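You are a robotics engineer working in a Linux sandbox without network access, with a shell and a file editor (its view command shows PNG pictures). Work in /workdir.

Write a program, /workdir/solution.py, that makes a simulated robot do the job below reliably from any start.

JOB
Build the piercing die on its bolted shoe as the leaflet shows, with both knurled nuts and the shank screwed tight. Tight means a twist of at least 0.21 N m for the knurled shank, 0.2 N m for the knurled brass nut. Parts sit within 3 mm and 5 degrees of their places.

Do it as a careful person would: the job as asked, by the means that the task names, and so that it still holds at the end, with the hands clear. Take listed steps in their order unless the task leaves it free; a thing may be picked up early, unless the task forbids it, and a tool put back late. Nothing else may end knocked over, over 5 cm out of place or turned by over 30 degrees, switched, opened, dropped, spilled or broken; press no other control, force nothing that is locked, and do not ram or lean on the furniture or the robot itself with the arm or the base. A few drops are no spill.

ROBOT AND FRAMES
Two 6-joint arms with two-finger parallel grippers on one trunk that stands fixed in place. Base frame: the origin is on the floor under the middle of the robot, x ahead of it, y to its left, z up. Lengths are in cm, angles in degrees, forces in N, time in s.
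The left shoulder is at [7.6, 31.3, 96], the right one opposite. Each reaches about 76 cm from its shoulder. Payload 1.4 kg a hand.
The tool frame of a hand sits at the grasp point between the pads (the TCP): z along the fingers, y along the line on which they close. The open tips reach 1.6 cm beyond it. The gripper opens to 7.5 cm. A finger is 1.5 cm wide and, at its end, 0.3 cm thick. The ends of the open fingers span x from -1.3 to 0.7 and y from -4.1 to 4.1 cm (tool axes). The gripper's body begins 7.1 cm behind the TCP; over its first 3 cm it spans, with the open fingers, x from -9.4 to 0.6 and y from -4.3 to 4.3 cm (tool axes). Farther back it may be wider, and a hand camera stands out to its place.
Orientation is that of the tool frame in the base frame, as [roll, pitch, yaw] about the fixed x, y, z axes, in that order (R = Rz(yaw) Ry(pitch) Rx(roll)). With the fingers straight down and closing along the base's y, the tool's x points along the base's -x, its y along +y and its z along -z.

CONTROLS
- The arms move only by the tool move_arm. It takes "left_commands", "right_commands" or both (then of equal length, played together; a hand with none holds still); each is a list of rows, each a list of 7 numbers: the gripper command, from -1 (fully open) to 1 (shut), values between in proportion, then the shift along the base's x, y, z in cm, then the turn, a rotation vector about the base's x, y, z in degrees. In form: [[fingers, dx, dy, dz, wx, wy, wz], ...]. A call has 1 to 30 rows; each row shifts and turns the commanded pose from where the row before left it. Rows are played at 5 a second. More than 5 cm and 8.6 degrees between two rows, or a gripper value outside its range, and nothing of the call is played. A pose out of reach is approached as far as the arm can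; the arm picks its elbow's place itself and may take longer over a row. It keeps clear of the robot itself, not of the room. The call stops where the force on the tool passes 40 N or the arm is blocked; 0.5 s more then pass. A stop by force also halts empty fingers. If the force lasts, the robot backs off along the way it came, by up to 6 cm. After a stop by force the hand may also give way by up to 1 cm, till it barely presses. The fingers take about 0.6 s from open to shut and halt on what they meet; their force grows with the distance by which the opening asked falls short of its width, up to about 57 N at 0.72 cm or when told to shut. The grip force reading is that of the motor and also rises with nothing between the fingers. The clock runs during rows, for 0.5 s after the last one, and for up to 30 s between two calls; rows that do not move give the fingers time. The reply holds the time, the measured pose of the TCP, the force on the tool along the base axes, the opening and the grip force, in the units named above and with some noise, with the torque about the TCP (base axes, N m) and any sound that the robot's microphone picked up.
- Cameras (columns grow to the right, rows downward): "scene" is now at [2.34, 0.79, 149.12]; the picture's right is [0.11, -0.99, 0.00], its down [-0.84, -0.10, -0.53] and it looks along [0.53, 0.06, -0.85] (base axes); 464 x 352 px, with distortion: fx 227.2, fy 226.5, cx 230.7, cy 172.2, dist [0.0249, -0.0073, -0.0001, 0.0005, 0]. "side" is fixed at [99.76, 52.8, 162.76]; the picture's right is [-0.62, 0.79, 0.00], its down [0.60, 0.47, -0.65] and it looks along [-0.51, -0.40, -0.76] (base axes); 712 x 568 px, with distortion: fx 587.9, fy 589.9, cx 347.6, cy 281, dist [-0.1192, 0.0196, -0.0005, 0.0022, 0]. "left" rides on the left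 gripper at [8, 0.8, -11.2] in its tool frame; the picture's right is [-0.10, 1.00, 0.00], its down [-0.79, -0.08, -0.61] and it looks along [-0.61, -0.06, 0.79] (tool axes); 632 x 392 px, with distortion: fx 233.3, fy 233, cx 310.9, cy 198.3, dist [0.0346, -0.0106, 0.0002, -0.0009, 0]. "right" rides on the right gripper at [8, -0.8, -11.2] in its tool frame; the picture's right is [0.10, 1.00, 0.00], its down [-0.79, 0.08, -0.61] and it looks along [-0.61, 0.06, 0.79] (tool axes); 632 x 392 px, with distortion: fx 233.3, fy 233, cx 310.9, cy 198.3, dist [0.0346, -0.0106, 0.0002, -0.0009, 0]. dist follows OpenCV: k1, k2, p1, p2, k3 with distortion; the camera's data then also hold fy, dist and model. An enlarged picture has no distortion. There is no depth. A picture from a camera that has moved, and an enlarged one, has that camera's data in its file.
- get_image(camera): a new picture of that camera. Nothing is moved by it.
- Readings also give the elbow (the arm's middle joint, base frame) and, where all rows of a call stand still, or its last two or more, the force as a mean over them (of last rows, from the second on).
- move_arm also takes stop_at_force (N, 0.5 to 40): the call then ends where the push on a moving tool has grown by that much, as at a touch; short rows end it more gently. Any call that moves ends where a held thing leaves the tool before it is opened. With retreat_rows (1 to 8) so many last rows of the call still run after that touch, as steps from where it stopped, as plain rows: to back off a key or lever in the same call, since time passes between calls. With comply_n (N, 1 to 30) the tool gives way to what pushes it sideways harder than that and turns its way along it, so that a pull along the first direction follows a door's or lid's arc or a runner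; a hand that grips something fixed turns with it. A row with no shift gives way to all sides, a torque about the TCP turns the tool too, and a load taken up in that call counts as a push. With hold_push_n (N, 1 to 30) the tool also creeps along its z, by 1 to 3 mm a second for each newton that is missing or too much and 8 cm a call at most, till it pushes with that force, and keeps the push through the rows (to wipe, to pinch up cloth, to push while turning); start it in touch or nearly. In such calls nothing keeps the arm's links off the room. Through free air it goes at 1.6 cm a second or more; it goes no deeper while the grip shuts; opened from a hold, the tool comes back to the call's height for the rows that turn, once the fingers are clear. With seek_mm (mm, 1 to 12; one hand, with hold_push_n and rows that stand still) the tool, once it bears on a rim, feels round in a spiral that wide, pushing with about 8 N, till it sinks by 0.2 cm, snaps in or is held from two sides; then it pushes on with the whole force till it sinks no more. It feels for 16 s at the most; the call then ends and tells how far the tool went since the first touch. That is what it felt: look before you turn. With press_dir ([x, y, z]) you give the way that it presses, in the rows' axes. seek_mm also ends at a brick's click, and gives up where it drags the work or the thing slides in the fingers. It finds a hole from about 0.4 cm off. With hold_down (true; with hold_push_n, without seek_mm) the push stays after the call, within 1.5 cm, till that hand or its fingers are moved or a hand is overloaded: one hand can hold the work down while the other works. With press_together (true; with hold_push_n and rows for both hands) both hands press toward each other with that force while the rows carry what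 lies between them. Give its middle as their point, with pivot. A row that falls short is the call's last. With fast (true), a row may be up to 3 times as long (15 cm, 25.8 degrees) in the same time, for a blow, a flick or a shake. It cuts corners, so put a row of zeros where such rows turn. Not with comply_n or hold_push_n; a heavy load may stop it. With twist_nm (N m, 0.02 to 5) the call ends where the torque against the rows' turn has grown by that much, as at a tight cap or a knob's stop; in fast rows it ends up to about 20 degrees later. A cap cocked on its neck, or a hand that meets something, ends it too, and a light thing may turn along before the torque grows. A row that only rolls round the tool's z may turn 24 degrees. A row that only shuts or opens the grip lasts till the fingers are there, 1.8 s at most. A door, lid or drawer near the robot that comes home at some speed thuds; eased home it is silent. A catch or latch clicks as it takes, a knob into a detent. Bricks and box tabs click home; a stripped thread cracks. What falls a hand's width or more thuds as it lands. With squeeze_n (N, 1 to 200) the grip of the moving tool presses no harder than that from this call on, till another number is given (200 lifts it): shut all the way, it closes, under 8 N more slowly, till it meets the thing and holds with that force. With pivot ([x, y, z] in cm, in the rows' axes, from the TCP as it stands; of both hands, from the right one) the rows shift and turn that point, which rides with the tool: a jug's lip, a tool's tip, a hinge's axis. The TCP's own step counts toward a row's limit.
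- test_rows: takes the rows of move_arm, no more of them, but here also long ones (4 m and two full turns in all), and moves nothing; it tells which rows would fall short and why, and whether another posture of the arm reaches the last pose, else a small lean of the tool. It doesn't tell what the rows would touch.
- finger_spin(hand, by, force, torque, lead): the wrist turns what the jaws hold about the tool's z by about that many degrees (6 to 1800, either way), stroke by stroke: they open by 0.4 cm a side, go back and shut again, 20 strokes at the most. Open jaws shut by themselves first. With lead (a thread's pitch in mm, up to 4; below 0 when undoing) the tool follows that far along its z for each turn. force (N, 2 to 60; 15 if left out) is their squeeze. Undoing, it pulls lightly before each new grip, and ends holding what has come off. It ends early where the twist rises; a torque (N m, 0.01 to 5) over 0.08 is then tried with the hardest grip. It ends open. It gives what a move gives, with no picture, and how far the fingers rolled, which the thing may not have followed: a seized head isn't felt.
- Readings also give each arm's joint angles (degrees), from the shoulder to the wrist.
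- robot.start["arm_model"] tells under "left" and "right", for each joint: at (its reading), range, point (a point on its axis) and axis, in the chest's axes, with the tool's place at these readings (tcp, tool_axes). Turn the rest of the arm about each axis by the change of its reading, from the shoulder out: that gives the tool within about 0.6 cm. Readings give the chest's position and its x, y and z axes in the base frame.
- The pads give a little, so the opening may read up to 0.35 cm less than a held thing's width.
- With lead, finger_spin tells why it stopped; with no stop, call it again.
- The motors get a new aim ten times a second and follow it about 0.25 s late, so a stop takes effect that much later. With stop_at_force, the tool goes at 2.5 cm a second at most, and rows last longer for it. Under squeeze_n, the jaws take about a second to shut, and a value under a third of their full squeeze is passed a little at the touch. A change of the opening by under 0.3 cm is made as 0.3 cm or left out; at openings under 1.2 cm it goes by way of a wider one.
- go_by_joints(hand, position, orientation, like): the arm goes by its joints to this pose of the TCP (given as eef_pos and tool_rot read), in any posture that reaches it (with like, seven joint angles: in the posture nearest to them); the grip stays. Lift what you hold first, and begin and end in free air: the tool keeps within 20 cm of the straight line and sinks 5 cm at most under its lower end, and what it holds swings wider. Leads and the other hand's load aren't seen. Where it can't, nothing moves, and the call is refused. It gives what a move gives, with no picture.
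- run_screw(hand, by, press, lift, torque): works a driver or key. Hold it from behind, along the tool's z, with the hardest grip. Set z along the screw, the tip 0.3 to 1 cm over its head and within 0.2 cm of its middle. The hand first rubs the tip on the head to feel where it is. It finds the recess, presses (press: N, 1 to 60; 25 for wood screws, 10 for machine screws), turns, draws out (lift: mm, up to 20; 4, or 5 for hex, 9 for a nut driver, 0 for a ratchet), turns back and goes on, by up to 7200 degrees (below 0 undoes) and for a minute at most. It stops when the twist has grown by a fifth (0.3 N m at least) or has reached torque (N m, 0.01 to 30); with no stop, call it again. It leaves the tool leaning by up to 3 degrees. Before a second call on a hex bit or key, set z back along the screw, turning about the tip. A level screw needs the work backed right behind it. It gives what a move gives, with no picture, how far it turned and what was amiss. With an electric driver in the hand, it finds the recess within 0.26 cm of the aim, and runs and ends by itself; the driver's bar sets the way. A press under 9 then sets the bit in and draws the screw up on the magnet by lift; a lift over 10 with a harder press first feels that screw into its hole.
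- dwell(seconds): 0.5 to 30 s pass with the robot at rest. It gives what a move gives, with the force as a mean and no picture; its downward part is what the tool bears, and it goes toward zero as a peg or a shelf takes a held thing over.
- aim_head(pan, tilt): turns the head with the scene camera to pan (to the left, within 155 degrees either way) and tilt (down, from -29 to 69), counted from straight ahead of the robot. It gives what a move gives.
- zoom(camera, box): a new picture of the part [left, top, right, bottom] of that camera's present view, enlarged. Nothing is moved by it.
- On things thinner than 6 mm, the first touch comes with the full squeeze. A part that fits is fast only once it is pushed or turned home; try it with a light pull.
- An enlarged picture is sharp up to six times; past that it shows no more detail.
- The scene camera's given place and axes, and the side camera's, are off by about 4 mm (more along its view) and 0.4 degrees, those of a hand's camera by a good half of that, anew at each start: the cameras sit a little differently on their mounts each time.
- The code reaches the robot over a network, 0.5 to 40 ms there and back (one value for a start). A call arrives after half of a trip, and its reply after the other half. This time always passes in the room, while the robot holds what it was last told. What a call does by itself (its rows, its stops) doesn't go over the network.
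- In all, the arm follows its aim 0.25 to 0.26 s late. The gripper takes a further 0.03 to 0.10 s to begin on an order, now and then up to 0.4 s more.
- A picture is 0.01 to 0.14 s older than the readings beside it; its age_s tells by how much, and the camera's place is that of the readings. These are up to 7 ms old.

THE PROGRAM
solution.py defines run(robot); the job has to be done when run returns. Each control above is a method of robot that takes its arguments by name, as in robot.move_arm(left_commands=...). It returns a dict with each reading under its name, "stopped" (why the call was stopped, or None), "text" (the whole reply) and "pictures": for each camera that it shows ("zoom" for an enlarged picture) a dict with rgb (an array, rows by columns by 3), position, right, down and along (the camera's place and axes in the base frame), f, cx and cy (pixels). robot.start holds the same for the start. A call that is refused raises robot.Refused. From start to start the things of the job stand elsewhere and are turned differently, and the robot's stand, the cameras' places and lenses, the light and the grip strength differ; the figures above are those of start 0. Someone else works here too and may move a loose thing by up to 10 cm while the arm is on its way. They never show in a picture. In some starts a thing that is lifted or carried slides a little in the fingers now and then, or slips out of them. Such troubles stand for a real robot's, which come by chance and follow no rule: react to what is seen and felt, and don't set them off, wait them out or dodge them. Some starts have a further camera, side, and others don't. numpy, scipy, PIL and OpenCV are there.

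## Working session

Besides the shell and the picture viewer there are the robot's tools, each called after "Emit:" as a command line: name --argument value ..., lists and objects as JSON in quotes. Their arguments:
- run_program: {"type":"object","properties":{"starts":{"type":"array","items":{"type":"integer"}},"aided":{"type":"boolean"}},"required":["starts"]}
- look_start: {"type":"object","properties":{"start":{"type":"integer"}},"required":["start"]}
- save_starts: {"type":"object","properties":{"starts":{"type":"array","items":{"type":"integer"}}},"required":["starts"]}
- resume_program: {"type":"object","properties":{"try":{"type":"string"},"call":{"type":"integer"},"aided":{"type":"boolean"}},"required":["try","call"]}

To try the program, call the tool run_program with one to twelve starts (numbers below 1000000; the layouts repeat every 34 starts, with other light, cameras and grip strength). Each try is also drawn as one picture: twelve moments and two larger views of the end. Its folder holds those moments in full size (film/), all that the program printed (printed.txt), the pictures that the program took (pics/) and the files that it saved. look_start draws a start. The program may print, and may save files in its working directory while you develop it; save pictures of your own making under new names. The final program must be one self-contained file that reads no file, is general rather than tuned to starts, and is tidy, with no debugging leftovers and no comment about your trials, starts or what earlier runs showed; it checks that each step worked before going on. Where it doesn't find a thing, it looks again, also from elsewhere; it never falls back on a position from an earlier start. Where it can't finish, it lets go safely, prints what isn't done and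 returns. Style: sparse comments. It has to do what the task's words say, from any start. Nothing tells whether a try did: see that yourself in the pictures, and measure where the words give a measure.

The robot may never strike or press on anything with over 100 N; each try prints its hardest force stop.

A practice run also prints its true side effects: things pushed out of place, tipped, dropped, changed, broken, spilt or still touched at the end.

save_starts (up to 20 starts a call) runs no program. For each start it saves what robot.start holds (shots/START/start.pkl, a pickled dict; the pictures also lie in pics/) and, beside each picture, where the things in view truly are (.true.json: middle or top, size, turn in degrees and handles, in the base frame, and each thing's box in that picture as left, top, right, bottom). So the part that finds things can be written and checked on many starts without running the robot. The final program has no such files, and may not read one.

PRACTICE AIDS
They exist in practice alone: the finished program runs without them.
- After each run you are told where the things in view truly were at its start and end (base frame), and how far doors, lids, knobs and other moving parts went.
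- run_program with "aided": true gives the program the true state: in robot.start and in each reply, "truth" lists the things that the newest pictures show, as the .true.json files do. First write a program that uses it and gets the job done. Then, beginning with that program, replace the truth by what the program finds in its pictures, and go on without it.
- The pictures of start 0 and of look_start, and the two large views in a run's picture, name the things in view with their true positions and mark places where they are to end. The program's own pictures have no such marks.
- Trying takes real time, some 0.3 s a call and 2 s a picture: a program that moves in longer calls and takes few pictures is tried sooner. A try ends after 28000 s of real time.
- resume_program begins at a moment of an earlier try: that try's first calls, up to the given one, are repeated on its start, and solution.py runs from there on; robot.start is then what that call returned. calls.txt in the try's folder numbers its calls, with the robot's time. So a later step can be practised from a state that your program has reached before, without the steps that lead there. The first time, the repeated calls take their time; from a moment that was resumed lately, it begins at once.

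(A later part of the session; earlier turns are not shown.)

View /workdir/pics/m.png

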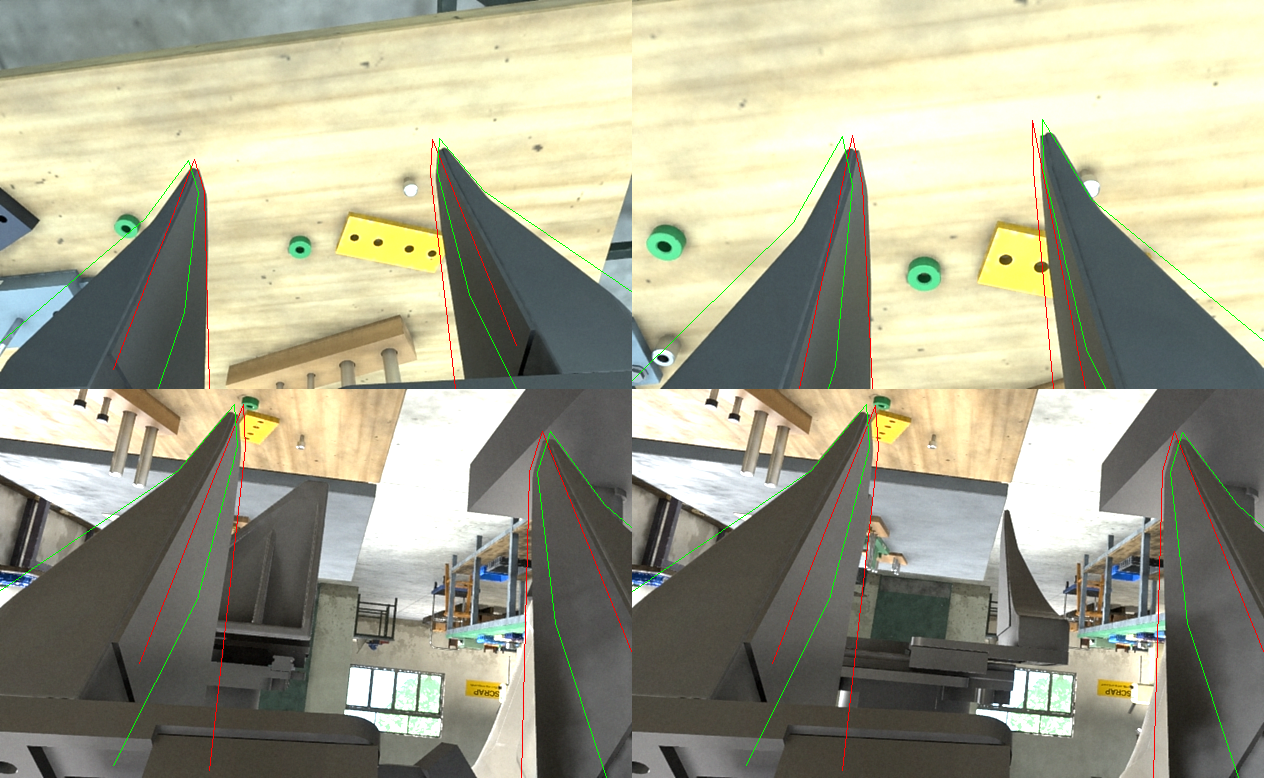

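```bash
cd /workdir; ls; ls src tools runs; wc -l src/*.py
```

```text
pics
runs
shots
solution.py
src
start0
tools
runs:
001_start0
003_start0
004_start0
004_start1
004_start2
004_start3
004_start4
004_start5
005_start0
005_start34
006_start10
006_start11
006_start12
006_start13
006_start6
006_start7
006_start8
006_start9
007_start0
007_start1
007_start2
007_start3

src:
a_geom.py
b_parts.py
c_fit.py
d_find.py
exp1.py
exp2.py
exp3.py
exp4.py
kin0.py

tools:
common.py
dims.py
lib.py
mont.py
recmont.py
  266 src/a_geom.py
   50 src/b_parts.py
  183 src/c_fit.py
  210 src/d_find.py
   19 src/exp1.py
   52 src/exp2.py
   54 src/exp3.py
   33 src/exp4.py
   68 src/kin0.py
  935 total
```

```bash
cd /workdir; cat src/a_geom.py src/b_parts.py
```

```text
from collections import namedtuple
from functools import cached_property, lru_cache

import cv2
import numpy as np
from scipy.linalg import block_diag
from scipy.spatial.transform import Rotation

X, Y, Z = np.eye(3)
TABLE = 74.0


# ---------------------------------------------------------------- frames

def turn(vec):
    return cv2.Rodrigues(np.radians(np.asarray(vec, float)))[0]


def turn_of(R):
    return Rotation.from_matrix(R).as_rotvec(degrees=True)


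def frame(p=(0, 0, 0), R=None):
    T = np.eye(4)
    T[:3, 3] = p
    if R is not None:
        T[:3, :3] = R
    return T


def inv(T):
    return np.linalg.inv(T)


def apply(T, P):
    return np.asarray(P) @ T[:3, :3].T + T[:3, 3]


def flat(x, y, z, yaw=0.0):
    return frame((x, y, z), turn(Z * yaw))


def shifted(T, d):
    return frame(T[:3, 3] + d, T[:3, :3])


def nudged(T, d, about):
    """T shifted by d[:3] and turned by d[3:] about a point."""
    R = turn(d[3:])
    return frame(about + R @ (T[:3, 3] - about) + d[:3], R @ T[:3, :3])


def heading(v):
    return np.degrees(np.arctan2(v[1], v[0]))


def angle(a, b):
    return np.degrees(np.arctan2(norm(np.cross(a, b)), np.dot(a, b)))


def norm(v):
    return np.linalg.norm(v, axis=-1)


def unit(v):
    return v / (norm(v)[..., None] + 1e-12)


def wrap(a, period=360.0):
    return (a + period / 2) % period - period / 2


def swing(a, b):
    """The smallest turn that takes direction a to direction b."""
    return turn(unit(np.cross(a, b)) * angle(a, b))


# ---------------------------------------------------------------- solids

def segment(a, b, step):
    a, b = np.asarray(a, float), np.asarray(b, float)
    n = max(2, int(norm(b - a) / step))
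    return a + np.outer((np.arange(n) + .5) / n, b - a), np.tile(unit(b - a), (n, 1))


def circle(x, y, z, r, step):
    n = max(12, int(2 * np.pi * r / step))
    a = (np.arange(n) + .5) * 2 * np.pi / n
    return np.c_[x + r * np.cos(a), y + r * np.sin(a), np.full(n, z)], np.c_[-np.sin(a), np.cos(a), np.zeros(n)]


class Round:
    """A turned solid along z, given by (z, radius) corners of its outside and of its bore."""

    def __init__(self, outside, bore=(), x=0.0, y=0.0, rims=None):
        self.outside, self.bore = np.array(outside, float), np.array(bore, float)
        self.x, self.y = x, y
        self.rims = list(outside) + list(bore) if rims is None else rims
        r = self.outside[:, 1].max()
        self.low = np.array([x - r, y - r, self.outside[0, 0]])
        self.high = np.array([x + r, y + r, self.outside[-1, 0]])

    def distance(self, P):
        r, z = np.hypot(P[..., 0] - self.x, P[..., 1] - self.y), P[..., 2]
        out = r - np.interp(z, *self.outside.T)
        if len(self.bore):
            out = np.maximum(out, np.interp(z, *self.bore.T) - r)
        up = np.maximum(self.low[2] - z, z - self.high[2])
        return np.where((out > 0) & (up > 0), np.hypot(out, up), np.maximum(out, up))

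    def edges(self, eye, step):
        found = [circle(self.x, self.y, z, r, step) for z, r in self.rims]
        dx, dy = eye[0] - self.x, eye[1] - self.y
        for (z0, r), (z1, r1) in zip(self.outside, self.outside[1:]):
            if abs(r - r1) < 1e-6 and z1 - z0 > .25 and np.hypot(dx, dy) > 1.2 * r:
                for side in (1, -1):
                    a = np.arctan2(dy, dx) + side * np.arccos(r / np.hypot(dx, dy))
                    x, y = self.x + r * np.cos(a), self.y + r * np.sin(a)
                    found.append(segment((x, y, z0), (x, y, z1), step))
        return found


class Slab:
    """A box with upright holes, given as (x, radius), along its middle line."""

    def __init__(self, length, width, z0, z1, holes=(), x=0.0):
        self.low = np.array([x - length / 2, -width / 2, z0])
        self.high = np.array([x + length / 2, width / 2, z1])
        self.holes = holes

    def distance(self, P):
        d = np.maximum(self.low - P, P - self.high)
        out = norm(np.maximum(d, 0)) + np.minimum(d.max(-1), 0)
        for x, r in self.holes:
            out = np.maximum(out, r - np.hypot(P[..., 0] - x, P[..., 1]))
        return out

    def edges(self, eye, step):
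        (x0, y0, z0), (x1, y1, z1) = self.low, self.high
        ring = [(x0, y0), (x1, y0), (x1, y1), (x0, y1)]
        found = []
        for a, b in zip(ring, ring[1:] + ring[:1]):
            found += [segment((*a, z), (*b, z), 1.5 * step) for z in (z0, z1)]
            found.append(segment((*a, z0), (*a, z1), 1.5 * step))
        return found + [circle(x, 0, z1, r, step) for x, r in self.holes]


def crosses(solid, A, B, margin, samples=24):
    """Which of the lines from the points A to the point B pass through a solid."""
    D = B - A
    D = np.where(np.abs(D) < 1e-9, 1e-9, D)
    t0, t1 = (solid.low - max(margin, 0) - A) / D, (solid.high + max(margin, 0) - A) / D
    near, far = np.maximum(np.minimum(t0, t1).max(1), 0), np.minimum(np.maximum(t0, t1).min(1), 1)
    hit = far > near
    if hit.any():
        t = near[hit, None] + (far - near)[hit, None] * ((np.arange(samples) + .5) / samples) ** 1.5
        hit[hit] = solid.distance(A[hit, None] + t[..., None] * D[hit, None]).min(1) < margin
    return hit


class Finger:
    """One finger in the tool frame: a wedge whose inner face lies half the opening from the middle."""

    def __init__(self, side, opening):
        self.side, self.half = side, opening / 2
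        ys = side * self.half, side * (self.half + 3.2)
        self.low, self.high = np.array([-9.6, min(ys), -7.3]), np.array([.65, max(ys), 1.6])

    @staticmethod
    def back(z):
        return np.interp(z, (-5.6, -4.2, 1.6), (-9.6, -5.9, -.6))

    @staticmethod
    def thickness(z):
        return np.interp(z, (-6, -1.3, 1.6), (3.1, .76, .22))

    def distance(self, P):
        x, u, z = P[..., 0], self.side * P[..., 1] - self.half, P[..., 2]
        return np.max([x - .65, .74 * (self.back(z) - x), -u, .92 * (u - self.thickness(z)), z - 1.6, -7.3 - z], 0)


class Shape:
    def __init__(self, name, solids, tint=None, grip=None):
        self.name, self.solids, self.tint, self.grip = name, solids, tint, grip
        self.low = np.min([s.low for s in solids], 0)
        self.high = np.max([s.high for s in solids], 0)
        self.middle, self.radius = (self.low + self.high) / 2, norm(self.high - self.low) / 2
        self.round = len(solids) == 1 and isinstance(solids[0], Round)

    def distance(self, P):
        return np.min([s.distance(P) for s in self.solids], 0)

    @cached_property
    def filling(self):
        axes = (np.linspace(a, b, int((b - a) / .15) + 2) for a, b in zip(self.low, self.high))
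        P = np.stack(np.meshgrid(*axes), -1).reshape(-1, 3)
        return P[self.distance(P) < .03]

    @cached_property
    def skin(self):
        return np.random.default_rng(0).permutation(self.filling[self.distance(self.filling) > -.12])

    @cached_property
    def lying(self):
        """The pose in which a turned part rests on its side, top end toward x."""
        corners = self.solids[0].outside - (self.filling[:, 2].mean(), 0)
        leans = np.radians(np.arange(-25, 25.1, .5))
        heights = (np.outer(np.cos(leans), corners[:, 1]) + np.outer(np.sin(leans), corners[:, 0])).max(1)
        R = turn(Y * (90 + np.degrees(leans[heights.argmin()])))
        return frame(Z * heights.min() - R @ Z * self.filling[:, 2].mean(), R)


def leeway(shift, turns, R=np.eye(3)):
    """Covariance of a pose from its spreads along (cm) and about (degrees) the axes R."""
    A = np.kron(np.eye(2), R) * np.maximum(np.r_[shift * np.ones(3), turns * np.ones(3)], 1e-3)
    return A @ A.T


class Body:
    """A shape at a pose. Once loosened, a fit may move it about its pivot."""

    def __init__(self, shape, pose):
        self.shape, self.pose = shape, pose
        self.give = self.expected = self.pivot = self.spread = None

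    def loosen(self, give, pivot=None):
        self.give, self.expected = give, self.pose
        self.pivot = self.shape.middle if pivot is None else pivot
        return self

    @property
    def name(self):
        return self.shape.name

    @property
    def position(self):
        return self.pose[:3, 3]

    @property
    def axis(self):
        return self.pose[:3, 2]

    @property
    def middle(self):
        return apply(self.pose, self.shape.middle)

    def points(self, count=None):
        return apply(self.pose, self.shape.skin[:count])

    def distance(self, P):
        return self.shape.distance(apply(inv(self.pose), P))

    def edges(self, eye, step):
        eye = apply(inv(self.pose), eye)
        P, D = (np.vstack(v) for v in zip(*(e for s in self.shape.solids for e in s.edges(eye, step))))
        seen = ~np.any([crosses(s, P, eye, -.015) for s in self.shape.solids], 0)
        return P[seen], D[seen]

    def hides(self, P, eye, margin):
        way = unit(P - eye)
        near = norm(np.cross(self.middle - eye, way)) < self.shape.radius + .2
        if near.any():
            back = inv(self.pose)
            P, eye = apply(back, P[near]), apply(back, eye)
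            near[near] = np.any([crosses(s, P, eye, margin) for s in self.shape.solids], 0)
        return near


# ---------------------------------------------------------------- the kit

def tube(radius, height, bore):
    return Round([(0, radius), (height, radius)], [(0, bore), (height, bore)])


def pairs(*holes):
    return [(side * x, r) for x, r in holes for side in (1, -1)]


def stud(x, radius, z0, z1):
    top = [(z1 - .11, radius), (z1, radius - .11)]
    return Round([(z0, radius)] + top, x=x, rims=top)


# Where a part is held: its width there, the stretch of its axis with that width, and the height of the finger tips.
Grip = namedtuple('Grip', 'width low high tip')

SHOE = Shape('shoe', [Slab(22, 8.38, 0, 2.39, pairs((8.5, .815)))]
             + [Slab(2.6, 5.95, 0, .85, x=x) for x in (12.3, -12.3)]
             + [stud(x, .39, 2.39, 7.39) for x in (4, -4)]
             + [Round([(.85, .72), (1.4, .72)], x=x, y=y, rims=[(1.4, .62)]) for x in (12.35, -12.35) for y in (1.6, -1.6)], 'grey')
RACK_HOLES = [(-8.6, .91), (-3.6, .91), (.9, .5), (4.9, .5), (8.7, .38)]
RACK = Shape('rack', [Slab(21.9, 4.8, 0, 2.83, RACK_HOLES)], 'beech')
LEAFLET = Shape('leaflet', [Slab(42, .5, 0, 31)], 'grey')

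BLOCK = Shape('block', [Slab(10.4, 4.6, 0, 1.6, pairs((4, .435), (1.6, .822)) + [(0, .325)])], 'grey', Grip(4.6, 0, 1.6, .3))
STRIPPER = Shape('stripper', [Slab(10.4, 4.6, 0, .8, pairs((4, .44), (1.6, .48)))], 'gold', Grip(4.6, 0, .8, .15))
HOLDER = Shape('holder', [Slab(21.6, 4.6, 0, 1.4, pairs((8.5, 1.245), (1.6, .425))), stud(0, .5, 1.4, 4.4)],
               'red', Grip(4.6, 0, 1.4, .25))
BUTTON = Shape('button', [Round([(0, .695), (.105, .8), (1.495, .8), (1.6, .695)], [(0, .436), (1.6, .436)])],
               'grey', Grip(1.6, .1, 1.5, .85))
PIN = Shape('pin', [Round([(0, .3), (1.19, .3), (1.2, .6), (1.95, .6), (2.1, .45)])], 'grey', Grip(1.2, 1.2, 1.95, 1.2))
SPACER = Shape('spacer', [tube(1.1, 1, .447)], 'green', Grip(2.2, 0, 1, .2))
NUT = Shape('nut', [Round([(0, 1.2), (1.2, 1.2)], [(0, .42), (1.11, .42), (1.2, .51)])], 'gold', Grip(2.4, 0, 1.2, .3))
PILLAR = Shape('pillar', [Round([(0, .65), (.15, .8), (10.65, .8), (10.8, .65)])], 'grey', Grip(1.6, .15, 10.65, 8.2))
SPRING = Shape('spring', [tube(1.6, 5.2, .913)], 'blue', Grip(3.2, 0, 5.2, 3))
BUSH = Shape('bush', [Round([(0, 1.7), (.7, 1.7), (.71, 1.218), (2.25, 1.218), (2.4, 1.07)], [(0, .828), (2.4, .828)])],
             'gold', Grip(2.44, .7, 2.25, .9))
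PUNCH = Shape('punch', [Round([(0, .4), (4.59, .4), (4.6, .65), (5.24, .65), (5.3, .59)])], 'grey', Grip(1.3, 4.6, 5.25, 4.45))
DISC = Shape('disc', [tube(2.6, .8, .528)], 'grey', Grip(5.2, 0, .8, .15))
SHANK = Shape('shank', [Round([(0, 1.52), (1.19, 1.52), (1.2, 1.21), (4.17, 1.21), (4.37, 1.01)], [(0, .55), (1.6, .55), (1.61, -2)],
                              rims=[(0, 1.52), (0, .55), (1.19, 1.52), (1.2, 1.21), (4.17, 1.21), (4.37, 1.01)])],
              'grey', Grip(2.4, 1.2, 4.15, 1.8))

# Colours as (log red/green, log green/blue) against the table's wood, and how far they may stray.
TINTS = dict(red=(.9, -.13, .45), gold=(.15, .85, .55), green=(-.75, .13, .4), blue=(-.5, -.8, .3),
             grey=(-.2, -.36, .26), beech=(.11, .05, .07), wood=(0, 0, .1))
```

```bash
cd /workdir; cat src/c_fit.py
```

```text
# ---------------------------------------------------------------- fitting models to pictures

class View:
    """An undistorted picture and the pose of its camera."""

    def __init__(self, pic):
        self.f, self.centre = pic['f'], np.array([pic['cx'], pic['cy']])
        rgb = np.ascontiguousarray(pic['rgb'])
        if pic.get('dist') is not None:
            lens = np.array([[self.f, 0, pic['cx']], [0, pic.get('fy', self.f), pic['cy']], [0, 0, 1]])
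            square = np.array([[self.f, 0, pic['cx']], [0, self.f, pic['cy']], [0, 0, 1]])
            rgb = cv2.undistort(rgb, lens, np.array(pic['dist'], float), None, square)
        u, _, v = np.linalg.svd(np.c_[pic['right'], pic['down'], pic['along']])
        self.pose = frame(pic['position'], u @ v)
        self.rgb = rgb
        self.size = np.array(rgb.shape[1::-1])
        soft = cv2.GaussianBlur(rgb.astype(np.float32), (0, 0), .8)
        self.tones = cv2.transform(soft, np.array([[.33, .34, .33], [.75, -.75, 0], [.4, .4, -.8]]))
        rows = self.tones[::4]
        grain = np.median((norm(np.diff(rows, axis=1)) / (rows[:, 1:, 0] + 25))[rows[:, 1:, 0] > 0])
        self.faint = max(.012, 1.6 * grain)

    @property
    def eye(self):
        return self.pose[:3, 3]

    def project(self, P):
        C = apply(inv(self.pose), P)
        return C[..., :2] / np.maximum(C[..., 2:], 1e-3) * self.f + self.centre

    def ray(self, uv):
        uv = (np.asarray(uv, float) - self.centre) / self.f
        return np.concatenate([uv, np.ones(uv.shape[:-1] + (1,))], -1) @ self.pose[:3, :3].T

    def on_level(self, uv, z):
        d = self.ray(uv)
        return self.eye + d * ((z - self.eye[2]) / np.minimum(d[..., 2:], -1e-3))

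    def inside(self, uv, margin=3):
        return np.all((uv > margin) & (uv < self.size - 1 - margin), -1)

    def normals(self, P, D):
        along = unit(self.project(P + .01 * D) - self.project(P))
        return np.c_[-along[:, 1], along[:, 0]]

    @cached_property
    def edges(self):
        """Edge direction at doubled angle, saturated in contrast."""
        gx, gy = (cv2.Sobel(self.tones, -1, *d) for d in ((1, 0), (0, 1)))
        scale = (8 * (self.tones[..., 0] + 25)) ** 2
        xx, yy, xy = (np.einsum('ijk,ijk->ij', a, b) / scale for a, b in ((gx, gx), (gy, gy), (gx, gy)))
        around = cv2.GaussianBlur(xx + yy, (0, 0), 2.5)
        return np.dstack([xx - yy, 2 * xy]) / (.5 * (xx + yy) + around + np.float32(1.5 * self.faint) ** 2)[..., None]

    def nearest_edges(self, uv, n, reach):
        step = .5 if reach <= 4 else 1.0
        offsets = np.arange(-reach - 2 * step, reach + 2.1 * step, step)
        line = uv[:, None] + offsets[:, None] * n[:, None]
        along = 1.3 * np.c_[-n[:, 1], n[:, 0]][:, None]
        tones = sum(sample(self.tones, line + k * along) for k in (-1, 0, 1)) / 3
        slope = norm(tones[:, 2:] - tones[:, :-2]) / (2 * step)
        a, b, c = slope[:, :-2], slope[:, 1:-1], slope[:, 2:]
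        contrast = b / (tones[:, 2:-2, 0] + 25)
        place = offsets[2:-2] + step * .5 * (a - c) / np.minimum(a - 2 * b + c, -1e-6)
        clear = contrast ** 2 / (contrast ** 2 + (2 * self.faint) ** 2)
        merit = ((b >= a) & (b > c) & (contrast > self.faint)) * clear * np.exp(-(place / reach) ** 2 * 1.5)
        rows, best = np.arange(len(uv)), merit.argmax(1)
        found = merit[rows, best] > 0
        return np.where(found, place[rows, best], 0), found * clear[rows, best]


def sample(image, uv):
    shape = uv.shape[:-1]
    uv = uv.reshape(-1, 2).astype(np.float32)
    rows = np.zeros((len(uv) // 512 + 1, 512, 2), np.float32)
    rows.reshape(-1, 2)[:len(uv)] = uv
    got = cv2.remap(image, rows, None, cv2.INTER_LINEAR, borderMode=cv2.BORDER_REPLICATE)
    return got.reshape(len(rows) * 512, -1)[:len(uv)].reshape(shape + image.shape[2:])


def support(field, uv, n):
    """How well the edges of a picture run along model points with normals n, point by point."""
    both = sample(field, uv)
    return both[..., 0] * (n[:, 0] ** 2 - n[:, 1] ** 2) + both[..., 1] * 2 * n[:, 0] * n[:, 1]


def outline(view, body, others=(), spacing=4.0):
    """Points (body frame) on those edges of a body that a view shows, and the edges' directions."""
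    step = spacing * norm(body.middle - view.eye) / view.f
    P, D = body.edges(view.eye, step)
    W = apply(body.pose, P)
    keep = view.inside(view.project(W)) & ((W - view.eye) @ view.pose[:3, 2] > 2)
    P, D, W = P[keep], D[keep], W[keep]
    for other in others:
        if other is not body and len(P):
            keep = ~other.hides(W, view.eye, .1 if other.name == 'hand' else -.015)
            P, D, W = P[keep], D[keep], W[keep]
    return P, D


def drawn(view, body, P, D, pose=None):
    pose = body.pose if pose is None else pose
    W = apply(pose, P)
    return view.project(W), view.normals(W, D @ pose[:3, :3].T)


def match(view, body, others=()):
    """Mean edge support of a body as it is posed, and the number of points behind it."""
    P, D = outline(view, body, others, 2.5)
    if len(P) < 8:
        return 0.0, len(P)
    uv, n = drawn(view, body, P, D)
    return float(np.max([support(view.edges, uv + k * n, n) for k in (-.7, 0, .7)], 0).mean()), len(P)


def slide(field, uv, n, reach, blur):
    """Edge support for every shift of a drawn outline within reach (pixels)."""
    low = np.floor(uv.min(0)).astype(int) - int(2 * blur)
    size = np.ceil(uv.max(0)).astype(int) - low + 1 + int(2 * blur)
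    at = np.rint(uv - low).astype(int)
    stencil = np.zeros((size[1], size[0], 2), np.float32)
    np.add.at(stencil, (at[:, 1], at[:, 0]), np.c_[n[:, 0] ** 2 - n[:, 1] ** 2, 2 * n[:, 0] * n[:, 1]] / len(uv))
    move = np.float32([[1, 0, reach - low[0]], [0, 1, reach - low[1]]])
    window = cv2.warpAffine(field, move, tuple(int(s) for s in size + 2 * reach), flags=cv2.INTER_NEAREST)
    return cv2.matchTemplate(window, cv2.GaussianBlur(stencil, (0, 0), blur), cv2.TM_CCORR)


def peak(score):
    _, best, _, at = cv2.minMaxLoc(score)
    return best, np.array(at, float)


def offset(body):
    """Shift of the pivot and turn that have led a loosened body away from where it was expected."""
    return np.r_[apply(body.pose, body.pivot) - apply(body.expected, body.pivot),
                 turn_of(body.pose[:3, :3] @ body.expected[:3, :3].T)]


def carry(hand, pose, riders):
    move, hand.pose = pose @ inv(hand.pose), pose
    for rider in riders:
        rider.pose = move @ rider.pose
        if getattr(rider, 'expected', None) is not None:
            rider.expected = move @ rider.expected


def refine(views, bodies, others=(), reaches=(6, 4, 3, 2, 1.5, 1.5), hand=None, held=None):
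    """Moves the loosened bodies till their edges lie on those of the views, which ride on the hand if one is given."""
    movers = [b for b in [*bodies, hand] if b is not None and b.give is not None]
    slots = {b: slice(6 * i, 6 * i + 6) for i, b in enumerate(movers)}
    prior = block_diag(*(np.linalg.inv(b.give) for b in movers))
    everything = [*bodies, *others]
    for k, reach in enumerate(reaches):
        if k % 3 == 0:
            lines = [(v, b, *outline(v, b, everything)) for v in views for b in bodies]
        rows = [(np.zeros((1, len(prior))), [0.], [0.])]
        for view, body, P, D in lines:
            if len(P) < 4:
                continue
            W = apply(body.pose, P)
            uv, n = drawn(view, body, P, D)
            C = apply(inv(view.pose), W)
            pull = np.c_[n, -(n * C[:, :2]).sum(1) / C[:, 2]] * (view.f / C[:, 2:]) @ view.pose[:3, :3].T
            J = np.zeros((len(P), len(prior)))
            for mover, sign in ((body, 1), (None if body is held else hand, -1)):
                if mover in slots:
                    J[:, slots[mover]] = sign * np.c_[pull, np.radians(np.cross(W - apply(mover.pose, mover.pivot), pull))]
            rows.append((J, *view.nearest_edges(uv, n, reach)))
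        J, miss, weight = (np.concatenate(v) for v in zip(*rows))
        back = -prior @ np.concatenate([offset(b) for b in movers])
        step, noise = np.zeros(len(prior)), max(.5, reach / 3)
        for _ in range(4):
            w = weight / (1 + ((miss - J @ step) / noise) ** 2) / (3 * noise) ** 2
            info = prior + J.T @ (J * w[:, None])
            step = np.linalg.solve(info, back + J.T @ (w * miss))
        for mover in movers:
            pose = nudged(mover.pose, step[slots[mover]], apply(mover.pose, mover.pivot))
            carry(mover, pose, [*views, *filter(None, [held])] if mover is hand else [])
    spread = np.linalg.inv(info)
    for mover in movers:
        mover.spread = spread[slots[mover], slots[mover]]
```

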